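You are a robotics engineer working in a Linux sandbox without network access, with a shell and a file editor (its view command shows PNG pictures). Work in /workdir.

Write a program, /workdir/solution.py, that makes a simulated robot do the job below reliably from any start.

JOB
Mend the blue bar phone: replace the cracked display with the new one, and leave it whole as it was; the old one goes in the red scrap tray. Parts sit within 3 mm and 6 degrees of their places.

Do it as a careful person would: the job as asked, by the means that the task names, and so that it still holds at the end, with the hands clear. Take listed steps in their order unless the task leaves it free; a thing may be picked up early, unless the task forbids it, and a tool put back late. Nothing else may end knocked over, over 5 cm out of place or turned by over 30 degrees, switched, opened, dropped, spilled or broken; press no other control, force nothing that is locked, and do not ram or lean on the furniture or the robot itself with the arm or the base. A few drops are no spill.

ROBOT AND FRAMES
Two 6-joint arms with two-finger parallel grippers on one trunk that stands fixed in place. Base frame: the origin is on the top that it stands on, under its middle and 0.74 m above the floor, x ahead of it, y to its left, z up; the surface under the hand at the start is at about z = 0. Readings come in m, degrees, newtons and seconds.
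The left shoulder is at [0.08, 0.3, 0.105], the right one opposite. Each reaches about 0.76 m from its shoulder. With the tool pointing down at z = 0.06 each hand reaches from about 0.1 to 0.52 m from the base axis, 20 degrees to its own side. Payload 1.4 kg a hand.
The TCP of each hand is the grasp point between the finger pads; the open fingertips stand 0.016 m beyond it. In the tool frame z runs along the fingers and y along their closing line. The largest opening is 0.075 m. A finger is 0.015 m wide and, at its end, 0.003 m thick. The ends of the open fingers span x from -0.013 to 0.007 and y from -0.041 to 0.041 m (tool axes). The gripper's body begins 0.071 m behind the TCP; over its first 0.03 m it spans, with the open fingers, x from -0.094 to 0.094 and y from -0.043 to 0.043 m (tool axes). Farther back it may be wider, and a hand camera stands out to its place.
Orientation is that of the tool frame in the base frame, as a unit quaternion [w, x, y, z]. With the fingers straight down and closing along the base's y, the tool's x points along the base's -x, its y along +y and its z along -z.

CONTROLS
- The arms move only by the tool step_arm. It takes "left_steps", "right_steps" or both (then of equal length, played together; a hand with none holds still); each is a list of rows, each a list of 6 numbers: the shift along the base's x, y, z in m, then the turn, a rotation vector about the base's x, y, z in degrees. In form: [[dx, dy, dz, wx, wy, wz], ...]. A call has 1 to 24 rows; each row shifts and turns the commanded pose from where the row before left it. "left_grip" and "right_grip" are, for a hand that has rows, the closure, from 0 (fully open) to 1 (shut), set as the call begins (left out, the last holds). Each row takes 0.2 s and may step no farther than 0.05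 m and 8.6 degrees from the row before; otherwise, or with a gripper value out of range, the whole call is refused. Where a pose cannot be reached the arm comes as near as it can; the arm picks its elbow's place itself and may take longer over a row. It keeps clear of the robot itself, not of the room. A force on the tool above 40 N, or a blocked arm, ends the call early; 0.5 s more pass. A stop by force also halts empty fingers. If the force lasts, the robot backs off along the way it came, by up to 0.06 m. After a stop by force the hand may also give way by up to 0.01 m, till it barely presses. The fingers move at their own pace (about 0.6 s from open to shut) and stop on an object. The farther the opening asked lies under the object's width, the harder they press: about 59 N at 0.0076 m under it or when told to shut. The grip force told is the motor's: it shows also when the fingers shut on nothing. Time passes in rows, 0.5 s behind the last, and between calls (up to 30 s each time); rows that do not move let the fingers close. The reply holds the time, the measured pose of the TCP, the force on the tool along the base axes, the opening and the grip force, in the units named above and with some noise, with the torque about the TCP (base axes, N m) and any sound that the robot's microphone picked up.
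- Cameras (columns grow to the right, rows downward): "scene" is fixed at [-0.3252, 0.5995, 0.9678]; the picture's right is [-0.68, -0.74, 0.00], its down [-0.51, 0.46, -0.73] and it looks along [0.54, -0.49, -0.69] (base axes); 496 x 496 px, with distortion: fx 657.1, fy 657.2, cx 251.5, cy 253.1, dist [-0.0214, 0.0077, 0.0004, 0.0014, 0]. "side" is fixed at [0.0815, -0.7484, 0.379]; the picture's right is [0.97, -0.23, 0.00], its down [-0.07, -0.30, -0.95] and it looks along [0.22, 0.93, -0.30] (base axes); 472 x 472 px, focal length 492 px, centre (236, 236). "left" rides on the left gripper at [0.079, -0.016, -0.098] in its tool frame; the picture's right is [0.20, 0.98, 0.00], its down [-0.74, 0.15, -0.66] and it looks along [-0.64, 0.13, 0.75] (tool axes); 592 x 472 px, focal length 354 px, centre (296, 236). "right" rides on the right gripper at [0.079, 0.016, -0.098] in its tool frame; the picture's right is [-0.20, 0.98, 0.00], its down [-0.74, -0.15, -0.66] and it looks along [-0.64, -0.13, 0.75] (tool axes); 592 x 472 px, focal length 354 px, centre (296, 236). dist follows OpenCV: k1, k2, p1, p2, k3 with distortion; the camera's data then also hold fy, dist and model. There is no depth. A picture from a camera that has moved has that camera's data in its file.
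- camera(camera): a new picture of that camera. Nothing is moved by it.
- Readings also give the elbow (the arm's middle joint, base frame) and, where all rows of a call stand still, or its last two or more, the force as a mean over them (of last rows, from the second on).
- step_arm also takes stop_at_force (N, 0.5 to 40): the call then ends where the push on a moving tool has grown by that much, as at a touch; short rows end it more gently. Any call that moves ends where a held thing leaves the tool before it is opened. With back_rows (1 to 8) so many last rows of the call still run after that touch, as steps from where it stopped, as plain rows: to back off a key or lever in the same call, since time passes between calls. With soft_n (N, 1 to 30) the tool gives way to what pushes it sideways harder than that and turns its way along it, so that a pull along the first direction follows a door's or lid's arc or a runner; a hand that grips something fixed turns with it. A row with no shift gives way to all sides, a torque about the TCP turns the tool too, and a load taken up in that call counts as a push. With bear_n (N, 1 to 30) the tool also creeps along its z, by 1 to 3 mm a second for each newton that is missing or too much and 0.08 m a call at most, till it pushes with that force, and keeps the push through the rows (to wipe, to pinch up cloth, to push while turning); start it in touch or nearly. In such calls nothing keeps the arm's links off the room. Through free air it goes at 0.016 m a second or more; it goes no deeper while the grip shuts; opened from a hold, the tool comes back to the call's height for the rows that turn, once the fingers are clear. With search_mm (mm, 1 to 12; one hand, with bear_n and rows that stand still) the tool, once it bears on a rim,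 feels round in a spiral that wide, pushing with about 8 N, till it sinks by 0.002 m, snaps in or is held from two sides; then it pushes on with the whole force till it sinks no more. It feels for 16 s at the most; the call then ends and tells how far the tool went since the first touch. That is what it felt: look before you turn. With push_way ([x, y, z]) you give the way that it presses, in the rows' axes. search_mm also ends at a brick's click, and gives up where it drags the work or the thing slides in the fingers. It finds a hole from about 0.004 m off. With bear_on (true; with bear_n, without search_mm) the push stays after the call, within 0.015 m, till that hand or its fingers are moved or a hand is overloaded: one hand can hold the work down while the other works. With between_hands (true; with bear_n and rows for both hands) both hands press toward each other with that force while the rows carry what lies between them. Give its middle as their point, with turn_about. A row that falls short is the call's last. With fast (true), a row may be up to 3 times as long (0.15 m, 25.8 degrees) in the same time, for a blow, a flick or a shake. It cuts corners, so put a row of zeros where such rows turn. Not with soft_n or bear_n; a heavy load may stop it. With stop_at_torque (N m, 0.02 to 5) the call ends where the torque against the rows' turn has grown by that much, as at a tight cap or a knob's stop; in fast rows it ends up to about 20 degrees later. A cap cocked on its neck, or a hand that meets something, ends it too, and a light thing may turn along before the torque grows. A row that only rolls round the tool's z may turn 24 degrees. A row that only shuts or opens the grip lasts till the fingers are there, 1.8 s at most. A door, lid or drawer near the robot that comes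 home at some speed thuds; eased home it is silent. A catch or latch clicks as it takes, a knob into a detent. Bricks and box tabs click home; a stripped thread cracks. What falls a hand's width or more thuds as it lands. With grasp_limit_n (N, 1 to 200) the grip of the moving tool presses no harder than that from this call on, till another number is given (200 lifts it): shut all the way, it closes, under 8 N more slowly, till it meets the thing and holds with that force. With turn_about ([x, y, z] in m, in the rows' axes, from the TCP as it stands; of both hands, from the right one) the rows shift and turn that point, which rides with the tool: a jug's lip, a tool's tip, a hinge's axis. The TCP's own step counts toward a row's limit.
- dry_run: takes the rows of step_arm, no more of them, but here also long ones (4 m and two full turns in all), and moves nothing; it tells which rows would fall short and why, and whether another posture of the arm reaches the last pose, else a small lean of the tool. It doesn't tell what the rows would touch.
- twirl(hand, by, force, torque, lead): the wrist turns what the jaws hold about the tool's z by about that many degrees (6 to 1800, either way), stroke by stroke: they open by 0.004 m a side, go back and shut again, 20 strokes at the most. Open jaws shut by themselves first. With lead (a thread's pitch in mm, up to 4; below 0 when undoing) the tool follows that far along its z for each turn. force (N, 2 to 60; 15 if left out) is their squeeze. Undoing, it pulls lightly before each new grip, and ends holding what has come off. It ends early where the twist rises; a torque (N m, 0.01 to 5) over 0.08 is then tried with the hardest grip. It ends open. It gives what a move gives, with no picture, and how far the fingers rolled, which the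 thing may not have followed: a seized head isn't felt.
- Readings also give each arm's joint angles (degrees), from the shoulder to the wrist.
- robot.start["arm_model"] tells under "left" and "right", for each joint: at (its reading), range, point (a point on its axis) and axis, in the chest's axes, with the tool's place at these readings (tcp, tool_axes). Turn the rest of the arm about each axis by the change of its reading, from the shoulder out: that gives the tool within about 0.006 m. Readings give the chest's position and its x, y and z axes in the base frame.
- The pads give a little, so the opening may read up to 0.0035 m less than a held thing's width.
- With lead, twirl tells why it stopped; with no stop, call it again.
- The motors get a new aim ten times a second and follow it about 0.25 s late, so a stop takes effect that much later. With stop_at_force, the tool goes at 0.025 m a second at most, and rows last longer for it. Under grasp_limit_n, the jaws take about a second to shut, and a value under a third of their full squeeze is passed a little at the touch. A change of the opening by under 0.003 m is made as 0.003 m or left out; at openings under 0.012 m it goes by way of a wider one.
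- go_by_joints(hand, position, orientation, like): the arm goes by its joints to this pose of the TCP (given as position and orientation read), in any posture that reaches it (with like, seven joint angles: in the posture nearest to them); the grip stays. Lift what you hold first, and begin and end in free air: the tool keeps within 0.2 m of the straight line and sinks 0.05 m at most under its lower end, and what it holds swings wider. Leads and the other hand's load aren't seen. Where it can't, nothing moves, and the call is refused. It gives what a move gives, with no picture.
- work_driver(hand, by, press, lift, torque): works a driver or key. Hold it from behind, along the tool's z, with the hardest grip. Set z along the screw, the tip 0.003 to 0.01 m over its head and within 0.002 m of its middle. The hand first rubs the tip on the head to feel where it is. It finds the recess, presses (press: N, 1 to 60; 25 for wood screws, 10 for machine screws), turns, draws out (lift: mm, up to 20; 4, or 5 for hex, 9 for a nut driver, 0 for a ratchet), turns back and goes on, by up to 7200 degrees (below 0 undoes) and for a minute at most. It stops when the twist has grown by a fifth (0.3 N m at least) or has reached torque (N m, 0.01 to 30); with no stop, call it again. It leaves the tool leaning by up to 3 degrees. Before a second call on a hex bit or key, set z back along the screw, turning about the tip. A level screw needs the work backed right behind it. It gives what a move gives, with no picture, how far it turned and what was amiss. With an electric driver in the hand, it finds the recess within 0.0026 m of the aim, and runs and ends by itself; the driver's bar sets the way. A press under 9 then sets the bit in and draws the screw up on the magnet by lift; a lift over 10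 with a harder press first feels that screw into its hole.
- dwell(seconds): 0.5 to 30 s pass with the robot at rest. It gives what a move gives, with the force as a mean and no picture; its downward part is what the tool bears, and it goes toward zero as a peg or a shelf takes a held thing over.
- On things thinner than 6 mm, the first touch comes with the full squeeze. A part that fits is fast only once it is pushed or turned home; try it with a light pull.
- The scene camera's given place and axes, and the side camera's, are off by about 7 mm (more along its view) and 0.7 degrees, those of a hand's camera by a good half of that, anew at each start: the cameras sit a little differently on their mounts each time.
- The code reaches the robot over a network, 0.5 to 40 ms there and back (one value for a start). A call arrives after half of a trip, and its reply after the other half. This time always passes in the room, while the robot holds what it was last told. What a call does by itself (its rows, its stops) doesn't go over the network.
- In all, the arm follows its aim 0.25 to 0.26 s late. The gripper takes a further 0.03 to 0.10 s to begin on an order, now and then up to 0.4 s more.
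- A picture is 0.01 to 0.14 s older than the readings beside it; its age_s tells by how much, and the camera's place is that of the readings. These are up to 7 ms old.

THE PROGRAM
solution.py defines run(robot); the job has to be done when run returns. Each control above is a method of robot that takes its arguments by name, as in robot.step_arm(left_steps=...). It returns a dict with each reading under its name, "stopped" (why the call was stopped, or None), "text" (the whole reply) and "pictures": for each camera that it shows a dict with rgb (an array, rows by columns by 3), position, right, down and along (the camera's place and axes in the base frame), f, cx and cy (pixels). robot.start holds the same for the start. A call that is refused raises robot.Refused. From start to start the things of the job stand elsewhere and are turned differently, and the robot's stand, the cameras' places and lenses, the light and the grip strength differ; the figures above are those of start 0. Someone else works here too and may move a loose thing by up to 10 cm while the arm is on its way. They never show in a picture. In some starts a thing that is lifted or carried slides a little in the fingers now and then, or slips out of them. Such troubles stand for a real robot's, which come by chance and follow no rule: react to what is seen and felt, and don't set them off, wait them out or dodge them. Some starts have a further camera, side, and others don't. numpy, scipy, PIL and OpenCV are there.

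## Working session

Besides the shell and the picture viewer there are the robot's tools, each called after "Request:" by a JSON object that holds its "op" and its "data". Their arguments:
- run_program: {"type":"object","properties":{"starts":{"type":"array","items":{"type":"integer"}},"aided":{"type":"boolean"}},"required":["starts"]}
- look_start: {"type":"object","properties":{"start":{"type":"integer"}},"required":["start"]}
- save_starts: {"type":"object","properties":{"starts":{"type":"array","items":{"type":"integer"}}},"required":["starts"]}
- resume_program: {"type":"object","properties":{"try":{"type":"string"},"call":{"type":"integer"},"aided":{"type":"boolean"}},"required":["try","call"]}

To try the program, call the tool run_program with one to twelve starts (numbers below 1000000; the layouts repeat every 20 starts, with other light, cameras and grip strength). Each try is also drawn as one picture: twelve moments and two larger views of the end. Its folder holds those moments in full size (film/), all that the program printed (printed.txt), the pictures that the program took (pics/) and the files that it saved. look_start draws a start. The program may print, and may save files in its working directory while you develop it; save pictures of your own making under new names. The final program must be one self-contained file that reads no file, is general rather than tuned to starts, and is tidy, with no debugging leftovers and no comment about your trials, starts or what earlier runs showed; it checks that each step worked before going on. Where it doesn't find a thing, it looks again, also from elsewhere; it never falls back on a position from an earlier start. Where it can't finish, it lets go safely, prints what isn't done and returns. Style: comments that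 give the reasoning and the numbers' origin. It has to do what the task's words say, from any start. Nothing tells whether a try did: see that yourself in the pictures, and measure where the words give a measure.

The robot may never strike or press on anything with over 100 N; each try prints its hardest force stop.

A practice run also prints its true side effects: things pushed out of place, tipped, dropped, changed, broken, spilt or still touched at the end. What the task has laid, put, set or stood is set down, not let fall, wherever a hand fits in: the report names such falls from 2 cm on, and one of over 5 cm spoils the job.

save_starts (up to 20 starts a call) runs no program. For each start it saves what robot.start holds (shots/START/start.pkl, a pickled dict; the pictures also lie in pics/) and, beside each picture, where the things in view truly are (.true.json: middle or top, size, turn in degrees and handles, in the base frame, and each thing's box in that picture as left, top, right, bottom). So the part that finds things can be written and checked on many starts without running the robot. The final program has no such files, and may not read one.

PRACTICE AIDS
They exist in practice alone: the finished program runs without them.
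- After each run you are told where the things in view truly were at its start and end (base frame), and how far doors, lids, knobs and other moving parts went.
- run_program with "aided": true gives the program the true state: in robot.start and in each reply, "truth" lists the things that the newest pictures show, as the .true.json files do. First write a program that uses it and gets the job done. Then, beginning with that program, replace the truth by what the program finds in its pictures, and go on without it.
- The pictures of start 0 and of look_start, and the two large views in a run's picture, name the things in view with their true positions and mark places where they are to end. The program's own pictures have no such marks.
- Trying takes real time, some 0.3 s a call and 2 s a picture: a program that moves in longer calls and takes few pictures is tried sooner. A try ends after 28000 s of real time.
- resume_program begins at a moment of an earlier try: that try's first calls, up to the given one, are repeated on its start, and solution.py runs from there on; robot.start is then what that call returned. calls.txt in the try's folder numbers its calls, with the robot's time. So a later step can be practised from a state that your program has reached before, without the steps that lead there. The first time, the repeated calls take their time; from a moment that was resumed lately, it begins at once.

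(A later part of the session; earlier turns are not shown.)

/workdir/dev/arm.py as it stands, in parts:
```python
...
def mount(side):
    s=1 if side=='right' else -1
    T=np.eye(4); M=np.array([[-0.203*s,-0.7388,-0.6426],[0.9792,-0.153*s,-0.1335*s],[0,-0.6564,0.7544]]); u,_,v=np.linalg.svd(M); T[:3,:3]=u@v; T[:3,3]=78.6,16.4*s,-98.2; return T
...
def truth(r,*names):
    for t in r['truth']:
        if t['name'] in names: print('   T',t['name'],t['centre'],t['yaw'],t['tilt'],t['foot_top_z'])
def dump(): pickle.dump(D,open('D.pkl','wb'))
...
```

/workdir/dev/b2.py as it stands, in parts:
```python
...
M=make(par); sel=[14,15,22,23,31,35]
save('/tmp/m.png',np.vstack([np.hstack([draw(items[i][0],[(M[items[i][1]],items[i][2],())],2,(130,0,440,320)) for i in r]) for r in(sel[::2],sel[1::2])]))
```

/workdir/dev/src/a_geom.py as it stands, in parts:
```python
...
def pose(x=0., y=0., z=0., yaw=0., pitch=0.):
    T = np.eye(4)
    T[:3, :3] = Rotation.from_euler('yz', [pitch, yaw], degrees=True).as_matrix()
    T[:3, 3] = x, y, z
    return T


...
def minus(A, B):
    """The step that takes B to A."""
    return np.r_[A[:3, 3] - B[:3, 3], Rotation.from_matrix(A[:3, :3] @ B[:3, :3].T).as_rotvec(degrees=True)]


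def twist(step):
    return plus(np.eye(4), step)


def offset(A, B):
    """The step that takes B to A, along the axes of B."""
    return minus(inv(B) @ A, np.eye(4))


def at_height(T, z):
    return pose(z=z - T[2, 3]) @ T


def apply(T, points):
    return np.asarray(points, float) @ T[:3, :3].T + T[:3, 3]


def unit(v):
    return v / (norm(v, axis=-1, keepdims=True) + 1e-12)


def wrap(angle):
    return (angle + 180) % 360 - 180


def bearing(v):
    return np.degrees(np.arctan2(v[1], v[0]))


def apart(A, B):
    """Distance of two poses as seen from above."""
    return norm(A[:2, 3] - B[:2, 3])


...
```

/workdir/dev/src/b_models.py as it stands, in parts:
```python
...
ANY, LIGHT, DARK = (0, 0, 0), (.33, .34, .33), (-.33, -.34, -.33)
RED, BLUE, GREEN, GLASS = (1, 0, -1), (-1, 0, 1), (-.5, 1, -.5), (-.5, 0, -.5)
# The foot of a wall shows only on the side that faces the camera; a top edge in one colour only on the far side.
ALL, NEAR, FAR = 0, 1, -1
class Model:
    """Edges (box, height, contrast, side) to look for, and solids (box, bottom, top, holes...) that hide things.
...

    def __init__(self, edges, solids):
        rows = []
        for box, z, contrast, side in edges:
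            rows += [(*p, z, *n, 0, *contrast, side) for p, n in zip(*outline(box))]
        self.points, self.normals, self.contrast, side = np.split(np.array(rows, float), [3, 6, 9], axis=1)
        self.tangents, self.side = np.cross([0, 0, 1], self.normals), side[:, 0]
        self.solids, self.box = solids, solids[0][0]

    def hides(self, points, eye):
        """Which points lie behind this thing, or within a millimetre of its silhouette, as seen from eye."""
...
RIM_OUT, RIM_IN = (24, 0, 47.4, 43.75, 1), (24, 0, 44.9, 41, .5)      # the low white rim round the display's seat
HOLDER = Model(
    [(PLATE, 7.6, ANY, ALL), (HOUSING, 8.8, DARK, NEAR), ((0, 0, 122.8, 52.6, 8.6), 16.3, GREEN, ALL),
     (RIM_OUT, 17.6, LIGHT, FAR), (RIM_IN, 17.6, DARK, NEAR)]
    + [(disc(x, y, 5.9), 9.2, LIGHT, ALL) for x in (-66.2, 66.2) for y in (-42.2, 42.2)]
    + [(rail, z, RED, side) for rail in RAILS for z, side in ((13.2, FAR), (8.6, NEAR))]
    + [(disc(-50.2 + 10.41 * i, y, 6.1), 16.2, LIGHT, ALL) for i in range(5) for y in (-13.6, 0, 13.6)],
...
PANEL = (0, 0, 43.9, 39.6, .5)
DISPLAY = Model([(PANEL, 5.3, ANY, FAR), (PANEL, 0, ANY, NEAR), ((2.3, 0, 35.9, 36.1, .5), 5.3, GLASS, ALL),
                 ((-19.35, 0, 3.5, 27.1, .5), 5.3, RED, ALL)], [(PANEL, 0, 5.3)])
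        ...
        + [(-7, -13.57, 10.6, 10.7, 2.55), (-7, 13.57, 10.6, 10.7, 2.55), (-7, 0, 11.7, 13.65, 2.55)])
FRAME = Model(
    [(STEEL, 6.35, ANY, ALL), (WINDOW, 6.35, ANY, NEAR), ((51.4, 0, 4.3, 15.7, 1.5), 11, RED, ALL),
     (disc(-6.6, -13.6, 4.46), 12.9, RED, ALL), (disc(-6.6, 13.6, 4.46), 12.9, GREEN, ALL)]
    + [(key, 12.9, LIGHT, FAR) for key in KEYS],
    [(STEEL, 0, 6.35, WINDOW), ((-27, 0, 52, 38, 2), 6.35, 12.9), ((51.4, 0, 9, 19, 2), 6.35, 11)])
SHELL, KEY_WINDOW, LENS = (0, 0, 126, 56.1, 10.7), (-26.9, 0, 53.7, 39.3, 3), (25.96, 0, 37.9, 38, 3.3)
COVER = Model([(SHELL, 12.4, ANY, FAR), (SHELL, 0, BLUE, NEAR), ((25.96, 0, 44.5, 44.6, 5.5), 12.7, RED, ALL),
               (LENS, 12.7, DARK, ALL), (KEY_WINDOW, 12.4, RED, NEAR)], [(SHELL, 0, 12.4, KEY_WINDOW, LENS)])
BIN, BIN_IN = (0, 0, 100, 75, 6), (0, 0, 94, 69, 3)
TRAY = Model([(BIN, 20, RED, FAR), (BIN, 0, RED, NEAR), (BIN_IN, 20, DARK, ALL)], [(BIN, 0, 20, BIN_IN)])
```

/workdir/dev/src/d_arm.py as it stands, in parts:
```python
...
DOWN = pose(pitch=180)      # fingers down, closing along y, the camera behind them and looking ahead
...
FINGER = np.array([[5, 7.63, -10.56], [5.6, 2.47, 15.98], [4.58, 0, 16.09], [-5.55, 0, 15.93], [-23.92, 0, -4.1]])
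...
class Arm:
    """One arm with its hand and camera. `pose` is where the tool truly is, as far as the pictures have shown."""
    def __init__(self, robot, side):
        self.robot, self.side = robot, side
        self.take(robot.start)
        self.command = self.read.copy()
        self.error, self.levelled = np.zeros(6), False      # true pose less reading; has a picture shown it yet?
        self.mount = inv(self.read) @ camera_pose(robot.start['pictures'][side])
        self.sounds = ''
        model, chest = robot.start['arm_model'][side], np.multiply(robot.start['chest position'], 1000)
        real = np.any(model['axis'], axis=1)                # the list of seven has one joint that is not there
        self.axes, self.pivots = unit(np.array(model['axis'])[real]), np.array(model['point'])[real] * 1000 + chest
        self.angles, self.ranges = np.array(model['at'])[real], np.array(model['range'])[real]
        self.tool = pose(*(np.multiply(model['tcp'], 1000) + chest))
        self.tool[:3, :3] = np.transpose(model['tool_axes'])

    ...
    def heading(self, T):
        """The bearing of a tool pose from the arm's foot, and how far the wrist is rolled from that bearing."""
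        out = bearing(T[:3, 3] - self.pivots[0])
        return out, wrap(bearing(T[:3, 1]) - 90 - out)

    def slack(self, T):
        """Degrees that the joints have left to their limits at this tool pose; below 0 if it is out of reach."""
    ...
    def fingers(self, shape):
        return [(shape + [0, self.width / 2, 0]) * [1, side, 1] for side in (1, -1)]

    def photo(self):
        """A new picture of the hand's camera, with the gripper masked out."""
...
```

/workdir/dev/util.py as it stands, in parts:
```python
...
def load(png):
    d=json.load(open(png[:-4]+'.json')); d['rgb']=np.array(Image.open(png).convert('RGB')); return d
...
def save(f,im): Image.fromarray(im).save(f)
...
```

```bash
cd /workdir/dev/src; cat > c_vision.py <<'E'
# ---------------------------------------------------------------- pictures

def camera_pose(data):
    T = pose(*np.multiply(data['position'], 1000))
    T[:3, :3] = Rotation.from_matrix(np.transpose([data['right'], data['down'], data['along']])).as_matrix()
    return T


class Picture:
    """A picture with the pose of its camera. Edge sets are arrays of rows (point, tangent, contrast)."""

    def __init__(self, data, camera, arm=None):
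        self.camera, self.arm = camera, arm
        self.rgb = cv2.GaussianBlur(data['rgb'].astype(np.float32), (0, 0), .7)
        self.focal = np.array([data['f'], data.get('fy', data['f'])])
        self.centre = np.array([data['cx'], data['cy']])
        self.mask = np.zeros(self.rgb.shape[:2], np.uint8)

    def project(self, points):
        P = apply(inv(self.camera), points)
        return P[..., :2] / np.maximum(P[..., 2:], 1) * self.focal + self.centre

    def sample(self, pixels):
        return cv2.remap(self.rgb, pixels.astype(np.float32), None, cv2.INTER_CUBIC, borderMode=cv2.BORDER_REPLICATE)

    def shows(self, pixels):
        inside = ((pixels > 3) & (pixels < np.subtract(self.mask.shape[::-1], 4))).all(-1)
        index = np.where(inside[..., None], pixels, 0).round().astype(int)
        return inside & (self.mask[index[..., 1], index[..., 0]] == 0)

    def in_view(self, parts, T, screens=()):
        """The edges of parts (model, pose on T) that this picture should show, in the frame of T.

        They hide each other, and screens (model, pose) hide them too.
        """
        eye, edges = self.camera[:3, 3], []
        screens = [*screens, *((model, T @ local) for model, local in parts)]
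        for model, local in parts:
            facing = (unit(apply(inv(T @ local), eye) - model.points) * model.normals).sum(1)
            keep = np.select([model.side == NEAR, model.side == FAR], [facing > .15, facing < -.02], True)
            edges.append(np.c_[apply(local, model.points), model.tangents @ local[:3, :3].T, model.contrast][keep])
        edges = np.concatenate(edges)
        edges = edges[self.shows(self.project(apply(T, edges[:, :3])))]
        for model, X in screens:
            edges = edges[~model.hides(apply(inv(X) @ T, edges[:, :3]), apply(inv(X), eye))]
        return edges

    def trace(self, edges, T, reach):
        """Look across each edge, reach pixels to both sides, for the best step of the expected contrast.

        Returns where it lies, the direction across it, and a weight that is 0 where there is none.
        """
        pixels = self.project(apply(T, edges[:, :3]))
        along = unit(self.project(apply(T, edges[:, :3] + .1 * edges[:, 3:6])) - pixels)
        across = np.c_[-along[:, 1], along[:, 0]]
        s = np.arange(-reach - 1.5, reach + 1.6, .5)
        lines = pixels[:, None] + s[:, None] * across[:, None]
        profile = sum(self.sample(lines + k * along[:, None]) for k in (-1, 0, 1)) / 3
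        step, mean, s = profile[:, :-4] - profile[:, 4:], (profile[:, :-4] + profile[:, 4:]) / 2, s[3:-3]
        # Steps count relative to the brightness (kept off zero), so that light and colour cast do not matter.
        level, contrast = mean.mean(2) + 25, edges[:, None, 6:]
        size = np.where(contrast.any(2), (step / (mean + 15) * contrast).sum(2) * level, norm(step, axis=2) / 3 ** .5)
        before, here, after, strength = size[:, :-2], size[:, 1:-1], size[:, 2:], (size / level)[:, 1:-1]
        peak = (here >= before) & (here > after) & (strength > .035)        # above the grain
        merit = peak * np.sqrt(np.clip(strength, 0, .3)) * np.exp(-(s / reach) ** 2)
        best = np.arange(len(edges)), merit.argmax(1)
        a, b, c = before[best], here[best], after[best]
        shift = s[best[1]] + .5 * np.clip((a - c) / (2 * (a - 2 * b + c) - 1e-9), -.5, .5)
        return pixels + shift[:, None] * across, across, peak[best] * np.clip(strength[best] / .15, 0, 1)

    def fit(self, edges, prior, spread, start=None, reaches=(7, 5, 4, 3, 2.5, 2, 2)):
        """Move a pose until its edges lie on those of the picture; spread is the covariance of the prior pose.

        Returns the pose and the share of the edges that were found within a pixel.
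        """
        T, firmness = prior if start is None else start, inv(spread)
        if len(edges) < 25:
            return T, 0.
        for reach in reaches:
            found, across, weight = self.trace(edges, T, reach)
            for _ in range(3):
                C = inv(self.camera) @ T
                P = apply(C, edges[:, :3])
                miss = ((self.project(apply(T, edges[:, :3])) - found) * across).sum(1)
                slope = across * self.focal / P[:, 2:]
                slope = np.c_[slope, -(slope * P[:, :2]).sum(1) / P[:, 2]] @ C[:3, :3]
                J = np.c_[slope, np.radians(np.cross(edges[:, :3], slope))]
                # Wrong matches fade out, ever more strictly as the reach shrinks.
                w = weight / (1 + (miss / (.22 * reach)) ** 2) ** 2 / (.3 * reach) ** 2
                T = T @ twist(-np.linalg.solve(J.T * w @ J + firmness, J.T * w @ miss + firmness @ offset(T, prior)))
        return T, np.mean((weight > 0) & (abs(miss) < 1))

    def from_above(self, middle, cells, cell):
        """The level plane through middle, seen from above: the points, where they lie in the picture, and the
        change of the logarithmic colours from cell to cell along x and y."""
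        steps = (np.arange(cells) - cells // 2) * cell
        points = middle + np.dstack([*np.meshgrid(steps, steps, indexing='ij'), np.zeros((cells, cells))])
        pixels = self.project(points)
        colours = cv2.GaussianBlur(np.log(np.maximum(self.sample(pixels), 0) + 20), (0, 0), .6)
        return points, pixels, np.gradient(colours, axis=(0, 1))

    def likely_poses(self, model, z, middle, radius, count):
        """The level poses at height z, within radius of middle, at which the model's top best matches the picture.

        The directions of the edges are correlated, in the view from above, with those of the model at each turn.
        """
        cell, half = 1.5, norm(model.box[2:4]) / 2
        top = abs(model.points[:, 2] - model.top) < 2.5
        cells = fft.next_fast_len(int(2 * (radius + half) / cell))
        points, pixels, (dx, dy) = self.from_above(np.r_[middle[:2], z + model.top], cells, cell)
        # Doubling the angle makes both senses of an edge alike; dividing by the strength makes faint ones count.
        tensor = np.dstack([(dx * dx - dy * dy).mean(2), 2 * (dx * dy).mean(2), (dx * dx + dy * dy).mean(2)])
        tensor = cv2.GaussianBlur(tensor, (0, 0), 1)
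        field = (tensor[..., 0] + 1j * tensor[..., 1]) / (tensor[..., 2] + .03 ** 2) * self.shows(pixels)
        spectrum = fft.fft2(field.astype(np.complex64))
        best, turns = np.zeros((cells, cells), np.float32), np.zeros((cells, cells))
        for yaw in np.arange(0, 360, 360 / round(2 * np.pi * half / 4.5)):    # 4.5 mm steps at the corners
            turn, template = pose(yaw=yaw), np.zeros((cells, cells), np.complex64)
            index = (apply(turn, model.points[top])[:, :2] / cell).round().astype(int)
            np.add.at(template, tuple(index.T), (apply(turn, model.normals[top]) @ [1, 1j, 0]) ** 2)
            match = fft.ifft2(spectrum * fft.fft2(template).conj()).real / top.sum()
            turns[match > best] = yaw
            best = np.maximum(best, match)
        best *= (best == cv2.dilate(best, np.ones((15, 15)))) & (norm(points[..., :2] - middle[:2], axis=2) < radius)
        order = np.unravel_index(np.argsort(-best, axis=None)[:count], best.shape)
        return [(pose(*points[i, j, :2], z, turns[i, j]),best[i,j]) for i, j in zip(*order) if best[i, j] > .1]


E
python - <<'E'
s=open('b_models.py').read()
s=s.replace("def __init__(self, edges, solids):","def __init__(self, top, edges, solids):").replace("self.solids, self.box = solids, solids[0][0]","self.top, self.solids, self.box = top, solids, solids[0][0]")
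s=s.replace("HOLDER = Model(\n","HOLDER = Model(\n    8.5,\n").replace("DISPLAY = Model(","DISPLAY = Model(5.3, ").replace("FRAME = Model(\n","FRAME = Model(\n    6.35,\n").replace("COVER = Model(","COVER = Model(12.4, ").replace("TRAY = Model(","TRAY = Model(20, ")
open('b_models.py','w').write(s)
E
cd ..; cat > lib.py <<'E'
import pickle,glob,sys,os,time
from PIL import Image
for f in('a_geom','b_models','c_vision','d_arm'): exec(open(f'/workdir/dev/src/{f}.py').read())
np.set_printoptions(suppress=True,linewidth=200,precision=1)
def survey(s):
    D=pickle.load(open(glob.glob(f'/workdir/runs/01[56]_start{s}/S.pkl')[0],'rb')); T={}
    for d in D:
        d['pic']['rgb']=cv2.imdecode(d['pic']['rgb'],1)
        for t in d['truth']: T[t['name']]=pose(t['centre'][0]*1e3,t['centre'][1]*1e3,t['foot_top_z'][0]*1e3,t['yaw']+90)
    return D,T
class FA(Arm):
    def __init__(s,d): s.d=d; s.read=d['read']; s.error=d.get('error',np.zeros(6)); s.mount=d['mount']; s.width=d['width']; s.side=d['side']; s.robot=s
    def camera(s,camera): return dict(pictures={camera:s.d['pic']})
def pic(d): return FA(d).photo() if 'read' in d else Picture(d['pic'],camera_pose(d['pic']))
def draw(p,sets,s=3,box=None,pad=25):
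    uvs=[p.project(apply(T,e[:,:3])) for e,T in sets]; A=np.concatenate(uvs)
    l,t,r,b=box or np.r_[np.maximum(A.min(0)-pad,0),A.max(0)+pad].astype(int)
    im=cv2.resize(p.rgb[t:b,l:r].clip(0,255).astype(np.uint8),None,fx=s,fy=s,interpolation=cv2.INTER_CUBIC)
    for (e,T),uv in zip(sets,uvs):
        f,a,w=p.trace(e,T,2); m=((uv-f)*a).sum(1)
        for (u,v),ok in zip(uv,(w>0)&(abs(m)<1)): cv2.circle(im,(int((u-l+.5)*s),int((v-t+.5)*s)),1,(0,255,0) if ok else (255,0,255),-1)
    return im
def mont(ims,cols,f='/tmp/m.png',size=None,labels=None):
    if size: ims=[cv2.resize(i,None,fx=size/max(i.shape),fy=size/max(i.shape),interpolation=cv2.INTER_AREA) for i in ims]
    h=max(i.shape[0] for i in ims); w=max(i.shape[1] for i in ims); M=np.zeros((h*((len(ims)+cols-1)//cols),w*cols,3),np.uint8)
    for k,i in enumerate(ims):
        M[k//cols*h:k//cols*h+i.shape[0],k%cols*w:k%cols*w+i.shape[1]]=i
        if labels: cv2.putText(M,str(labels[k]),(k%cols*w+3,k//cols*h+14),0,.5,(255,255,0))
    Image.fromarray(M).save(f)
def spread(p,T,own,hand=(6,3.5)):
    R=T[:3,:3].T; r=T[:3,3]-p.camera[:3,3]; J=np.zeros((6,6)); J[:3,:3]=R; J[3:,3:]=R; J[:3,3:]=R@np.radians(np.cross(np.eye(3),r)).T
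    return J@np.diag(np.repeat(hand,3)**2.)@J.T+np.diag(np.square(own))
STARTS=[0,1,2,3,4,5,7,8,11,15,16,17,18]
I=np.eye(4)
WHOLE=[(HOLDER,I),(DISPLAY,pose(24,0,16.3)),(FRAME,pose(z=16.3)),(COVER,pose(z=16.1))]
E
cat > t1.py <<'E'
exec(open('lib.py').read())
# truth-seeded fits, to see the hands' errors and the models' quality
ims=[];lab=[]
for s in STARTS:
    D,T=survey(s); out={'left':[],'right':[]}
    for d in D[1:]:
        p=pic(d); H=at_height(T['rear housing'],0); uv=p.project(H[:3,3])
        e=p.in_view(WHOLE,H)
        if len(e)<300 or apart(H,p.camera)>400: continue
        best=max((p.fit(p.in_view(WHOLE,X),X,spread(p,X,(20,20,.3,.2,.2,10))) for X in [at_height(c,0)@pose(yaw=a) for c,_ in p.likely_poses(COVER,16.1,H[:3,3],60,2) for a in(0,180)]),key=lambda r:r[1],default=(H,0))
        out[d['side']].append('%.2f%s'%(best[1],minus(H@inv(best[0])@d['read'],d['read']).round().astype(int) if best[1]>.6 else ''))
    print(s,out)
E
time python t1.py
```

```text
Traceback (most recent call last):
  File "/workdir/dev/t1.py", line 5, in <module>
    D,T=survey(s); out={'left':[],'right':[]}
        ~~~~~~^^^
  File "<string>", line 9, in survey
KeyError: 'centre'

real	0m0.397s
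user	0m0.516s
sys	0m0.053s
```

```bash
cd /workdir/dev; sed -i "s/for t in d\['truth'\]: T\[t\['name'\]\]=/for t in [t for t in d['truth'] if 'centre' in t]: T[t['name']]=/" lib.py; time python t1.py
```

```text
0 {'left': ['0.49', '0.19'], 'right': ['0.62[13  1 -6  2  0 -1]', '0.87[ 1  2 -7  1  1 -1]', '0.95[ 2 -1 -6  1  1 -2]', '0.91[-1  2 -8  1  1 -2]']}
1 {'left': ['0.32', '0.36', '0.26'], 'right': ['0.85[ 4 -3  8 -3 -2  2]', '0.91[ 2 -3  8 -3 -2  2]', '0.56', '0.46']}
2 {'left': ['0.74[-2 -1  1 -1  1 -2]', '0.68[-2 -3 -1 -1  2 -2]'], 'right': ['0.34', '0.89[-1  2  4  1  0  1]', '0.93[-1  1  5  1  0  1]', '0.91[-2  0  4  1  1  1]', '0.19']}
3 {'left': ['0.28', '0.83[5 6 0 2 1 3]', '0.53'], 'right': ['0.80[ 1 -3 -1 -2  0 -3]', '0.88[ 2 -3 -3 -2 -1 -3]', '0.56', '0.56']}
4 {'left': ['0.73[ 0  0  2  0 -2 -2]', '0.65[-7 -4  3  0 -3  0]'], 'right': ['0.60[14  2 -3  1  2  3]', '0.92[ 1  1 -2  0  1  2]', '0.96[ 2 -2 -1  0  2  2]', '0.89[ 0 -2 -3  0  1  2]', '0.20']}
5 {'left': ['0.11', '0.24', '0.17'], 'right': ['0.15', '0.78[-7  6 -1  1 -1 -2]', '0.98[-4  9 -1  2 -1 -2]', '0.93[-9  2 -2  1 -1 -2]', '0.87[-7 -2 -1  1 -1 -2]']}
7 {'left': ['0.33', '0.57', '0.91[-3 -3  6  0 -3 -2]', '0.89[ 2 -6  7 -1 -3 -2]', '0.91[ -1 -12   9  -2  -3  -2]'], 'right': ['0.83[ 4  7  5  0 -1  4]', '0.82[-3 13  2  1 -1  4]']}
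8 {'left': ['0.34', '0.18'], 'right': ['0.50', '0.89[ 1  2 -3  2 -1  3]', '0.98[-1  1 -3  2 -1  3]', '0.92[ 0  6 -4  2  0  3]']}
11 {'left': ['0.31', '0.37'], 'right': ['0.12', '0.89[ 1 -6  5 -2  1  5]', '0.96[ 0 -4  3 -3  0  5]', '0.90[ 4 -9  4 -3  0  5]']}
15 {'left': ['0.34', '0.78[-4 -4  1 -1 -2  2]', '0.48'], 'right': ['0.84[ 2  8 -4  0 -2 -2]', '0.94[ 5  6 -4  0 -2 -2]', '0.93[-2 10 -5  1 -2 -2]', '0.39']}
16 {'left': ['0.91[-4  0  6  0 -1  1]', '0.85[-2  4  7  0 -1  1]', '0.53'], 'right': ['0.31', '0.90[ 6 -9 -3 -1  1  2]', '0.85[ 7 -2 -2 -2  1  2]', '0.90[ 3 -1 -3 -3  1  2]']}
17 {'left': ['0.83[-2  4  1 -1  1  0]', '0.49', '0.62[10  6  1  0  2  0]', '0.61[13  5  1  1  1  0]'], 'right': []}
18 {'left': ['0.77[-2  3  3  2 -1 -1]'], 'right': ['0.66[-4  1  0 -2 -1 -1]', '0.56', '1.00[ 4 -5  1 -2 -1  2]', '0.96[ 7  0  1 -1 -1  2]', '0.84[ 3  3  1 -1 -1  2]']}
real	0m18.976s
user	0m18.973s
sys	0m0.119s
```

```bash
cd /workdir/dev; cat > t2.py <<'E'
exec(open('lib.py').read())
R=[]
for s in STARTS:
    D,T=survey(s)
    for k,d in enumerate(D):
        p=pic(d)
        if k: mid=p.camera[:3,3]+230*unit(p.camera[:3,2]*[1,1,0]); rad=250; hand=(6,3)
        else: mid=np.array([270,80,0]); rad=450; hand=(7,.7)
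        for name,model,z,parts,turns in[('rear housing',COVER,16.1,WHOLE,(0,180)),('new display',DISPLAY,0,[(DISPLAY,I)],(0,90,180,270)),('red scrap tray',TRAY,0,[(TRAY,I)],(0,))]:
            for rank,(c,m) in enumerate(p.likely_poses(model,z,mid,rad,4)):
                res=[]
                for a in turns:
                    X=at_height(c,0)@pose(yaw=a); e=p.in_view(parts,X); F,sc=p.fit(e,X,spread(p,X,(5,5,.3,.2,.2,5),hand)); res.append((sc,len(e),F,X))
                sc,n,F,X=max(res,key=lambda r:r[0]); dy=wrap(bearing(X[:3,0])-bearing(T[name][:3,0]))
                R.append(dict(s=s,k=k,name=name,rank=rank,m=m,sc=sc,n=n,F=F,X=X,true=apart(X,T[name])<45,dy=dy,dist=apart(X,p.camera)))
pickle.dump(R,open('t2.pkl','wb'))
E
cat > t2s.py <<'E'
exec(open('lib.py').read())
R=pickle.load(open('t2.pkl','rb'))
for name in('rear housing','new display','red scrap tray'):
    print(name)
    for s in STARTS:
        r=sorted([r for r in R if r['s']==s and r['name']==name],key=lambda r:-r['sc'])
        f=lambda r:'%d:%d/%d/%d%s'%(r['k'],r['sc']*100,r['m']*100,r['n'],'' if not r['true'] else ('r%d'%r['rank'] if r['rank'] else '')+('!' if abs(r['dy'])>20 and name[:3]!='red' else ''))
        print(s,'T',*[f(x) for x in r if x['true']][:5],' F',*[f(x) for x in r if not x['true']][:3])
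E
time python t2.py; python t2s.py
```

```text
rear housing
0 T 5:94/68/1094 6:90/67/1056 4:87/72/1183 0:79/73/1238 13:47/41/1154  F 4:43/51/1105 6:39/51/1071 5:38/51/1084
1 T 5:91/62/889 4:84/70/1100 6:54/43/788 12:54/37/566r2 7:45/40/580r1!  F 4:44/33/785 13:36/44/802 12:34/48/908
2 T 5:92/73/1056 6:91/73/1023 4:89/76/1052 0:75/65/1177 13:73/61/1104  F 4:40/54/1118 4:40/40/953 5:38/51/1114
3 T 5:88/62/846 0:84/74/1199 13:82/65/1082 4:79/72/1103 6:65/36/738  F 13:48/46/769 4:42/50/1182 0:41/37/1203
4 T 5:95/74/1051 4:91/76/1105 6:89/68/1027 13:72/66/1079 14:64/45/641  F 5:40/37/905 5:39/52/1089 4:39/58/1157
5 T 5:98/72/883 6:93/76/1010 7:87/81/1056 0:86/78/1173 4:78/39/691r1  F 5:59/40/530 6:47/52/904 0:47/51/1189
7 T 12:91/62/876 14:90/55/780 13:88/73/1069 0:86/77/1179 7:83/45/622  F 12:63/35/491 6:55/43/663 7:43/38/757
8 T 5:97/76/1071 6:91/77/1071 4:88/79/1134 13:33/52/1151! 4:30/44/1080r2!  F 4:44/45/1025 6:43/43/1016 5:43/43/1098
11 T 5:96/69/1086 6:90/70/1025 4:88/74/1137 0:84/75/1190 6:44/56/1036r1!  F 5:44/51/1148 0:42/43/1153 4:41/52/1014
15 T 5:94/70/947 6:92/44/743 0:87/80/1196 4:84/70/1130 13:79/57/960  F 0:41/49/1221 13:35/35/1110 14:35/34/854
16 T 0:92/80/1142 12:91/41/454r1 5:90/55/570r1 7:90/62/1006 6:85/60/812  F 0:47/54/1188 5:41/47/924 6:38/53/1064
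17 T 6:72/67/1193 12:62/42/804 13:60/53/697r1 0:48/44/1259r1 11:25/31/697!  F 13:38/40/693 10:32/48/1097 12:32/25/1007
18 T 5:100/56/572 6:96/81/1091 7:83/80/974 13:77/50/698 3:70/38/472  F 13:38/42/1051 1:33/58/920 13:33/45/995
new display
0 T 11:80/70/211 4:75/79/214  F 0:89/73/237 9:67/46/93 2:67/47/237
1 T 12:100/79/185 13:98/79/187 7:92/76/214 14:86/51/121r1! 10:84/58/194  F 0:87/66/211 11:80/62/217 4:70/78/237
2 T 6:70/39/109r3! 5:67/77/237! 0:51/68/184  F 0:78/59/236 0:75/56/184 11:71/40/84
3 T 6:90/77/211 5:83/59/153r2 4:81/76/211r1 0:66/71/211r2!  F 0:82/71/214 13:67/54/238 13:67/43/238
4 T 7:98/78/186 5:91/47/115r3! 6:86/78/213 4:82/42/129r2 0:62/64/214r2!  F 0:76/68/237 13:73/62/238 11:67/51/112
5 T 7:85/71/214r1 13:80/76/210 0:65/70/213r2  F 0:89/77/237 12:71/56/238 14:68/71/211
7 T 11:98/77/184 9:98/79/209 10:83/79/186 0:66/70/214r2!  F 0:89/72/237 6:76/74/212 11:74/74/238
8 T 7:96/79/238 6:94/79/211 0:86/67/214 4:86/56/170r1 14:84/71/214  F 9:70/44/86 0:67/53/237 4:63/81/237
11 T 11:77/67/212! 0:65/77/185 13:59/58/170! 12:58/77/238  F 0:79/70/211 10:67/47/109 2:66/49/238
15 T 5:78/78/211r1 0:77/71/237r2  F 0:92/78/213 13:77/71/233 12:70/50/215
16 T 6:98/79/186 4:90/80/210 14:90/74/211 7:80/51/129r1 0:77/75/213r1  F 0:89/78/213 7:63/55/210 13:58/75/211
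17 T 8:96/62/186 9:94/74/186 10:89/75/186 0:67/72/215! 9:17/36/185r1!  F 0:68/54/211 12:67/31/123 0:64/63/237
18 T 14:93/62/185 7:73/80/214  F 0:84/61/238 1:66/51/211 13:65/58/214
red scrap tray
0 T 6:79/57/229r1 12:78/62/271 14:76/82/380 11:73/51/252 13:67/78/371  F 4:64/50/411 1:51/47/322 9:48/37/336
1 T 6:75/62/334 11:73/87/408 10:73/82/382 12:69/63/284 6:49/54/329r1  F 13:57/44/247 2:54/61/410 6:52/47/331
2 T 12:86/64/276 13:83/75/362 6:78/71/341 7:74/48/266 14:72/78/339  F 6:52/45/378 9:52/39/175 0:50/49/409
3 T 0:78/58/369 10:76/87/408 11:76/65/300 9:73/56/260  F 3:61/44/259 6:60/31/110 7:55/34/138
4 T 11:91/86/370 10:83/75/319 0:81/69/409 12:79/86/410 6:55/52/411r2  F 13:53/46/373 3:48/52/376 4:45/51/352
5 T 12:85/85/368 6:82/82/355 14:71/73/304 6:52/67/355r1 13:29/80/370  F 7:49/43/352 6:48/48/365 2:45/45/372
7 T 9:75/82/322 8:50/68/338 8:32/34/308r3 9:17/38/324r3  F 4:64/40/242 2:60/47/271 2:59/41/241
8 T 14:94/50/224 12:84/92/409 0:83/87/410 13:79/85/358 10:79/52/239  F 2:55/51/368 4:54/61/410 3:51/49/247
11 T 0:93/86/409 14:91/52/237 12:79/88/409 6:79/63/411 11:73/80/410  F 1:59/38/158 1:56/42/190 0:52/57/371
15 T 12:88/88/363 0:85/86/408 14:83/76/367 6:83/88/355 5:78/51/248r2  F 14:66/39/228 4:54/44/410 13:50/45/351
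16 T 14:96/84/351 13:94/72/297 0:69/64/408 6:65/46/195r3 11:54/75/362  F 13:64/47/294 7:52/51/356 0:42/58/410
17 T 8:57/52/239 8:50/47/249r1  F 7:55/33/140 14:47/31/146 4:46/56/346
18 T 11:82/69/251 13:81/49/216r1 14:81/82/392 0:33/51/375r2  F 1:52/67/371 1:51/64/407 3:46/48/236
real	4m6.285s
user	4m5.675s
sys	0m2.274s
```

```bash
cd /workdir/dev; cat > t3.py <<'E'
exec(open('lib.py').read())
R=pickle.load(open('t2.pkl','rb')); ims=[];lab=[]
def add(r,model):
    D,T=survey(r['s']); p=pic(D[r['k']]); ims.append(draw(p,[(p.in_view([(model,I)],r['F']),r['F'])],6,pad=10)); lab.append('%d:%d %.2f'%(r['s'],r['k'],r['sc']))
def get(name,s,k,true): return max([r for r in R if r['s']==s and r['k']==k and r['name']==name and r['true']==true],key=lambda r:r['sc'])
for s,k,t in[(0,11,1),(0,4,1),(2,5,1),(11,11,1),(11,12,1),(18,7,1),(0,0,0),(1,11,0),(15,13,0),(7,6,0)]: add(get('new display',s,k,t),DISPLAY)
for s,k,t in[(1,11,1),(1,10,1),(7,9,1),(17,8,1),(4,11,1)]: add(get('red scrap tray',s,k,t),TRAY)
mont(ims,5,size=330,labels=lab)
E
python t3.py
```

```text
(no output)
```

View /tmp/m.png

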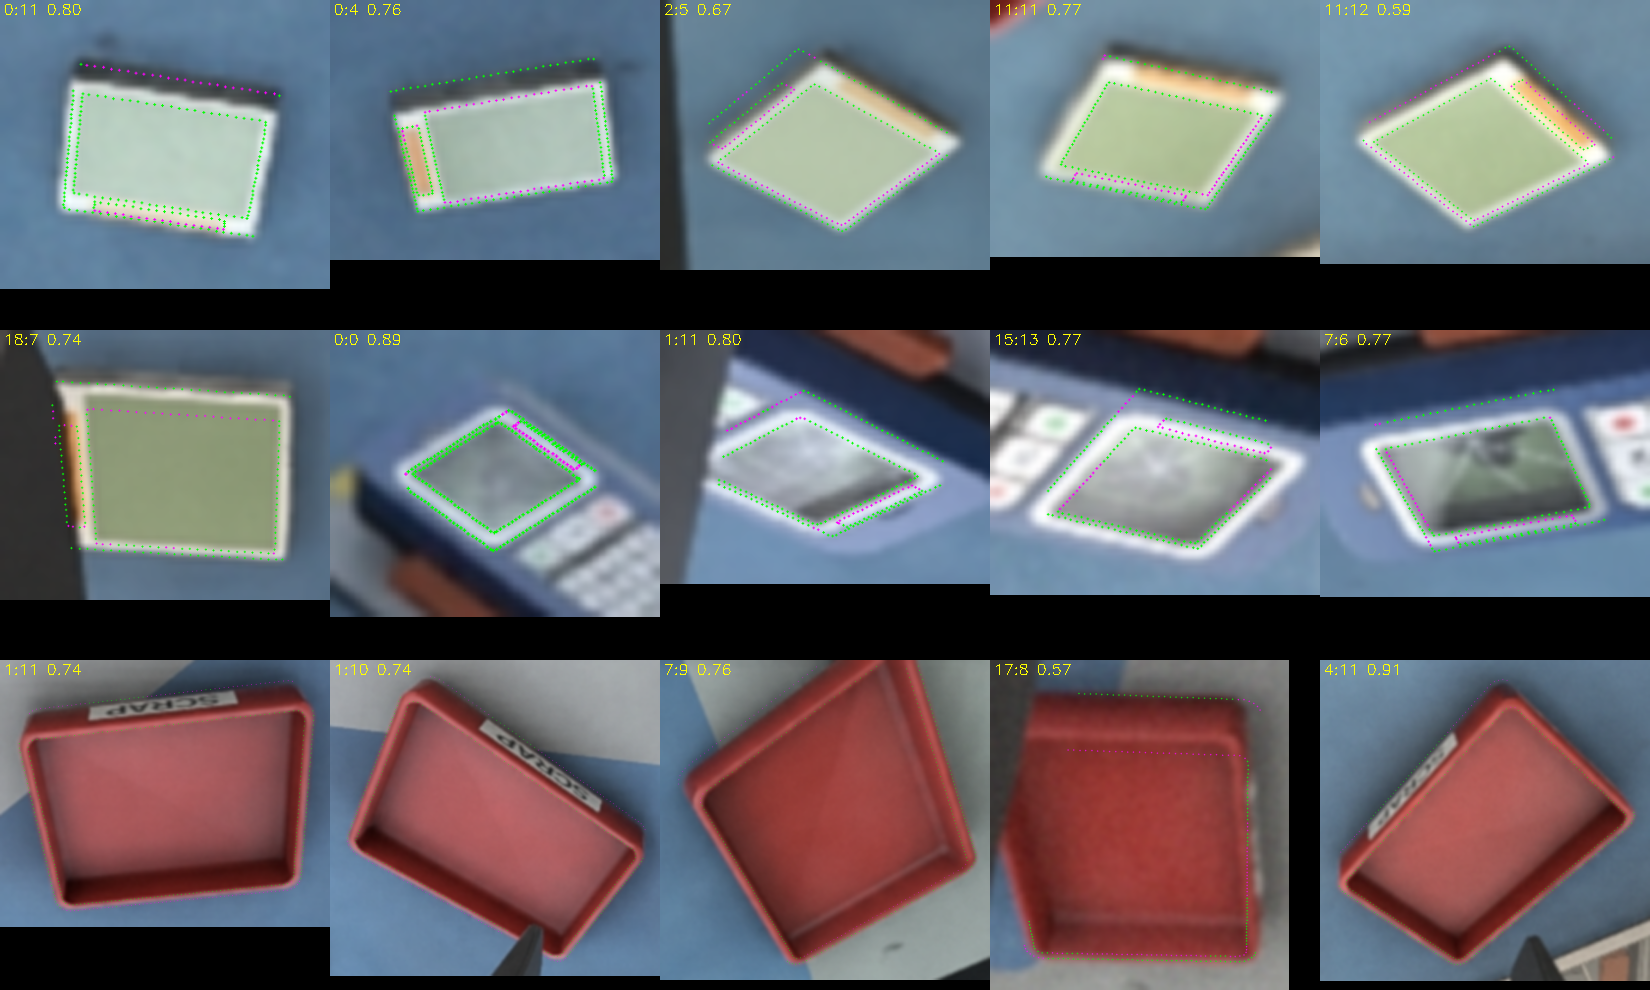

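```bash
cd /workdir/dev; cat > t4.py <<'E'
exec(open('lib.py').read())
class R: start=pickle.load(open('../shots/0/start.pkl','rb'))
D,T=survey(0); a=Arm(R,'left'); P={s:pic([d for d in D if d['side']==s][0]) for s in('left','right')}; M={s:[d for d in D if d['side']==s][0]['mount'] for s in P}
X,Y=np.meshgrid(np.arange(70,540,20),np.arange(-420,640,20),indexing='ij'); G=np.c_[X.ravel(),Y.ravel(),0*X.ravel()]
r=np.minimum(norm(G[:,:2]-[60,300],axis=1),norm(G[:,:2]-[60,-300],axis=1)); keep=(r>110)&(r<500)&(norm(G,axis=1)>80)&((G[:,1]<400)|(r<380)); G=G[keep]
ring=np.array([[0,0,0],[35,0,0],[-35,0,0],[0,35,0],[0,-35,0],[25,25,0],[-25,25,0],[25,-25,0],[-25,-25,0]])
C=[]
for x,y,z,yaw,pit in itertools.product((180,210,240),(100,160,220,300,380,440),(145,175,205),range(-150,136,15),(0,-10,-20)):
    T=pose(x,y,z,yaw,pit)@DOWN
    if norm([x-60,y-300])<150 or abs(a.heading(T)[1])>105 or a.slack(T)<4: continue
    c=0
    for s,sg in(('left',1),('right',-1)):
        p=P[s]; p.camera=pose(x,sg*y,z,sg*yaw,pit)@DOWN@M[s]; v=G-p.camera[:3,3]; d=norm(v,axis=1)
        c=c+p.shows(p.project(G[:,None]+ring)).all(1)*np.clip((d*d/-v[:,2]-900)/(450-900),0,1)
    C.append(((x,y,z,yaw,pit),c))
print(len(C)); A=np.array([c for _,c in C]); val=lambda c:(1-np.exp(-1.5*c)).mean(-1)
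for n in(6,12):
    sel=[] if n==6 else sel; fixed=len(sel)
    while len(sel)<n: sel.append(val(A+A[sel].sum(0)).argmax())
    for it in range(3):
        for i in range(fixed,n): sel[i]=val(A+A[sel].sum(0)-A[sel[i]]).argmax()
    c=A[sel].sum(0); print(sorted([C[i][0] for i in sel[fixed:]],key=lambda t:-t[3]),val(c),(c>.3).mean(),G[c<.2][::3,:2].tolist())
E
python t4.py
```

```text
743
[(240, 300, 175, 60, -20), (210, 380, 205, 45, -20), (240, 220, 175, 30, -10), (210, 300, 145, -75, -10), (240, 220, 175, -75, -10), (240, 100, 205, -75, -20)] 0.7682818234066765 0.9019230769230769 [[70, -420], [70, -40], [70, 80], [70, 440], [70, 500], [70, 580], [90, -420], [90, 460], [90, 600], [150, -180], [170, -320], [170, -180], [170, 200], [190, -300], [190, 180], [470, -300], [470, 100], [490, -300], [490, 100], [510, -320], [510, -260], [510, -100], [510, 240], [510, 300], [530, -400], [530, -300], [530, -240], [530, 200], [530, 260], [530, 320]]
[(210, 380, 175, 60, -10), (240, 380, 205, 30, -20), (180, 160, 145, 0, 0), (240, 220, 205, -45, -20), (240, 160, 205, -75, -20), (240, 300, 145, -75, -10)] 0.9141959938034037 0.9826923076923076 [[70, -420], [70, 420], [90, 420], [530, -400]]
```

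```bash
cd /workdir/dev
python - <<'E'
s=open('src/b_models.py').read()
s=s.replace("""DISPLAY = Model(5.3, [(PANEL, 5.3, ANY, FAR), (PANEL, 0, ANY, NEAR), ((2.3, 0, 35.9, 36.1, .5), 5.3, GLASS, ALL),
                 ((-19.35, 0, 3.5, 27.1, .5), 5.3, RED, ALL)], [(PANEL, 0, 5.3)])""",
"""GLASS, STRIP = (2.3, 0, 35.9, 36.1, .5), (-19.35, 0, 3.5, 27.1, .5)   # the orange strip marks the keypad end
DISPLAY = Model(5.3, [(PANEL, 5.3, LIGHT, ALL), (GLASS, 5.3, TINTED, ALL), (STRIP, 5.3, RED, ALL)], [(PANEL, 0, 5.3)])""")
s=s.replace("RED, BLUE, GREEN, GLASS =","RED, BLUE, GREEN, TINTED =").replace("(BIN_IN, 20, DARK, ALL)","(BIN_IN, 20, ANY, FAR)")
open('src/b_models.py','w').write(s)
E
cat > t5.py <<'E'
exec(open('lib.py').read())
def finger_edges(arm,contrast):
    rows=[]
    for side,f in zip((1,-1),arm.fingers(FINGER)):
        for a,b in zip(f,f[1:]):
            n=int(norm(b-a)/1.5); rows+=[(*(a+(b-a)*t),*unit(b-a)*side,*contrast) for t in np.arange(1,n+1)/(n+1)]
    return np.array(rows)
ims=[]
for s in STARTS:
  D,T=survey(s)
  for side in('right','left'):
    ds=[d for d in D if d['side']==side]; out=''
    for contrast,sub in((DARK,ds),(DARK,ds[::2]),(DARK,ds[1::2]),(ANY,ds)):
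        a=FA(ds[0]); p=Picture(dict(ds[0]['pic'],rgb=np.mean([d['pic']['rgb'] for d in sub],0)),a.mount); e=finger_edges(a,contrast)
        F,sc=max((p.fit(e,I,np.diag([4,4,5,.2,.2,.2])**2,twist(np.r_[a.mount[:3,:3]@d,0,0,0])) for d in itertools.product((-4,0,4),(-4,0,4),(-8,0,8))),key=lambda r:r[1])
        out+=' %.2f %s'%(sc,offset(inv(F)@a.mount,a.mount)[:3])
        if sub is ds and contrast is DARK and s<3: ims.append(draw(p,[(e,F)],2,(100,120,520,330)))
    print(s,side[0],out)
mont(ims,2)
E
time python t5.py
```

```text
0 r  1.00 [-1.1 -1.7  9.6] 1.00 [-1.1 -1.7  9.6] 0.99 [-1.1 -1.7  9.6] 1.00 [-1.1 -1.7  9.6]
0 l  1.00 [-0.5  1.5 -2.8] 1.00 [-0.5  1.4 -2.7] 0.94 [-0.6  1.4 -2.9] 1.00 [-0.5  1.5 -2.9]
1 r  1.00 [-1.6  3.6 -4. ] 1.00 [-1.6  3.6 -4. ] 1.00 [-1.6  3.6 -4. ] 1.00 [-1.6  3.6 -4. ]
1 l  1.00 [-1.9 -1.5  2.2] 1.00 [-1.9 -1.6  2.2] 1.00 [-1.9 -1.5  2.1] 1.00 [-1.9 -1.5  2.1]
2 r  1.00 [ 1.3  2.4 -2.8] 1.00 [ 1.3  2.4 -2.8] 1.00 [ 1.3  2.4 -2.8] 1.00 [ 1.3  2.4 -2.8]
2 l  0.99 [ 0.  -0.3 -0.1] 0.97 [ 0.  -0.3  0. ] 0.95 [ 0.1 -0.2 -0.2] 0.99 [ 0.  -0.3 -0.1]
3 r  1.00 [-0.6 -2.2  3.3] 1.00 [-0.6 -2.2  3.3] 1.00 [-0.7 -2.1  3.3] 1.00 [-0.6 -2.1  3.3]
3 l  0.99 [2.6 3.  2.6] 0.99 [2.7 2.9 2.6] 0.99 [2.6 3.  2.6] 0.99 [2.6 3.  2.6]
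4 r  1.00 [ 2.6 -0.5  4.4] 1.00 [ 2.6 -0.5  4.4] 1.00 [ 2.6 -0.5  4.3] 1.00 [ 2.6 -0.5  4.3]
4 l  1.00 [ 0.  -1.7 -1.8] 1.00 [-0.  -1.7 -1.8] 1.00 [ 0.1 -1.7 -1.8] 1.00 [ 0.  -1.7 -1.8]
5 r  1.00 [ 4.9 -4.1  0.3] 1.00 [ 4.9 -4.1  0.2] 0.91 [ 4.8 -4.6  0.8] 1.00 [ 4.9 -4.1  0.3]
5 l  1.00 [ 2.1 -2.7  3.2] 1.00 [ 2.1 -2.7  3.2] 0.99 [ 1.9 -2.5  3.2] 1.00 [ 2.1 -2.6  3.2]
7 r  1.00 [-2.   1.6  1.3] 1.00 [-2.   1.7  1.3] 1.00 [-2.   1.7  1.3] 1.00 [-2.   1.7  1.3]
7 l  0.99 [ 2.9  2.6 -3.6] 0.99 [ 2.9  2.6 -3.6] 1.00 [ 2.9  2.5 -3.6] 0.99 [ 2.9  2.6 -3.6]
8 r  1.00 [-3.1 -2.   4.8] 1.00 [-3.1 -2.   4.8] 1.00 [-3.1 -2.   4.8] 1.00 [-3.1 -2.   4.8]
8 l  1.00 [-2.6 -3.3 -4. ] 0.99 [-2.5 -3.4 -3.9] 1.00 [-2.7 -3.3 -4. ] 1.00 [-2.6 -3.3 -4. ]
11 r  1.00 [ 3.4 -1.9 -3.9] 1.00 [ 3.4 -1.9 -3.9] 1.00 [ 3.4 -2.  -3.9] 1.00 [ 3.4 -1.9 -3.9]
11 l  1.00 [ 2.9 -5.8  5.2] 1.00 [ 2.8 -5.8  5.2] 1.00 [ 2.9 -5.8  5.1] 1.00 [ 2.9 -5.8  5.2]
15 r  1.00 [2.3 1.1 7.8] 1.00 [2.3 1.1 7.8] 1.00 [2.3 1.1 7.8] 1.00 [2.3 1.1 7.8]
15 l  1.00 [-3.4  1.9 -1.3] 0.98 [-3.3  1.9 -1.3] 0.99 [-3.5  1.9 -1.2] 1.00 [-3.4  1.9 -1.3]
16 r  1.00 [-0.9  2.3  4.9] 1.00 [-0.9  2.4  4.9] 0.99 [-1.   2.3  5. ] 1.00 [-0.9  2.3  4.9]
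16 l  1.00 [-0.5  1.7 -6.7] 0.98 [-0.5  1.7 -6.7] 0.99 [-0.5  1.7 -6.8] 1.00 [-0.5  1.7 -6.8]
17 r  1.00 [ 5.4 -2.6 -4.9] 1.00 [ 5.4 -2.6 -4.9] 1.00 [ 5.3 -2.6 -4.9] 1.00 [ 5.4 -2.6 -4.9]
17 l  0.99 [ 3.  -0.2  0.5] 0.99 [ 3.1 -0.1  0.1] 0.98 [ 3.  -0.1  0.2] 0.98 [ 3.1 -0.1  0.1]
18 r  1.00 [-2.6  3.3  1.8] 1.00 [-2.5  3.3  1.8] 0.99 [-2.7  3.3  1.8] 1.00 [-2.6  3.3  1.8]
18 l  1.00 [-5.5 -1.2 -2.7] 0.99 [-5.4 -1.3 -2.6] 0.99 [-5.5 -1.2 -2.7] 1.00 [-5.5 -1.2 -2.7]
real	0m19.245s
user	0m19.208s
sys	0m0.148s
```

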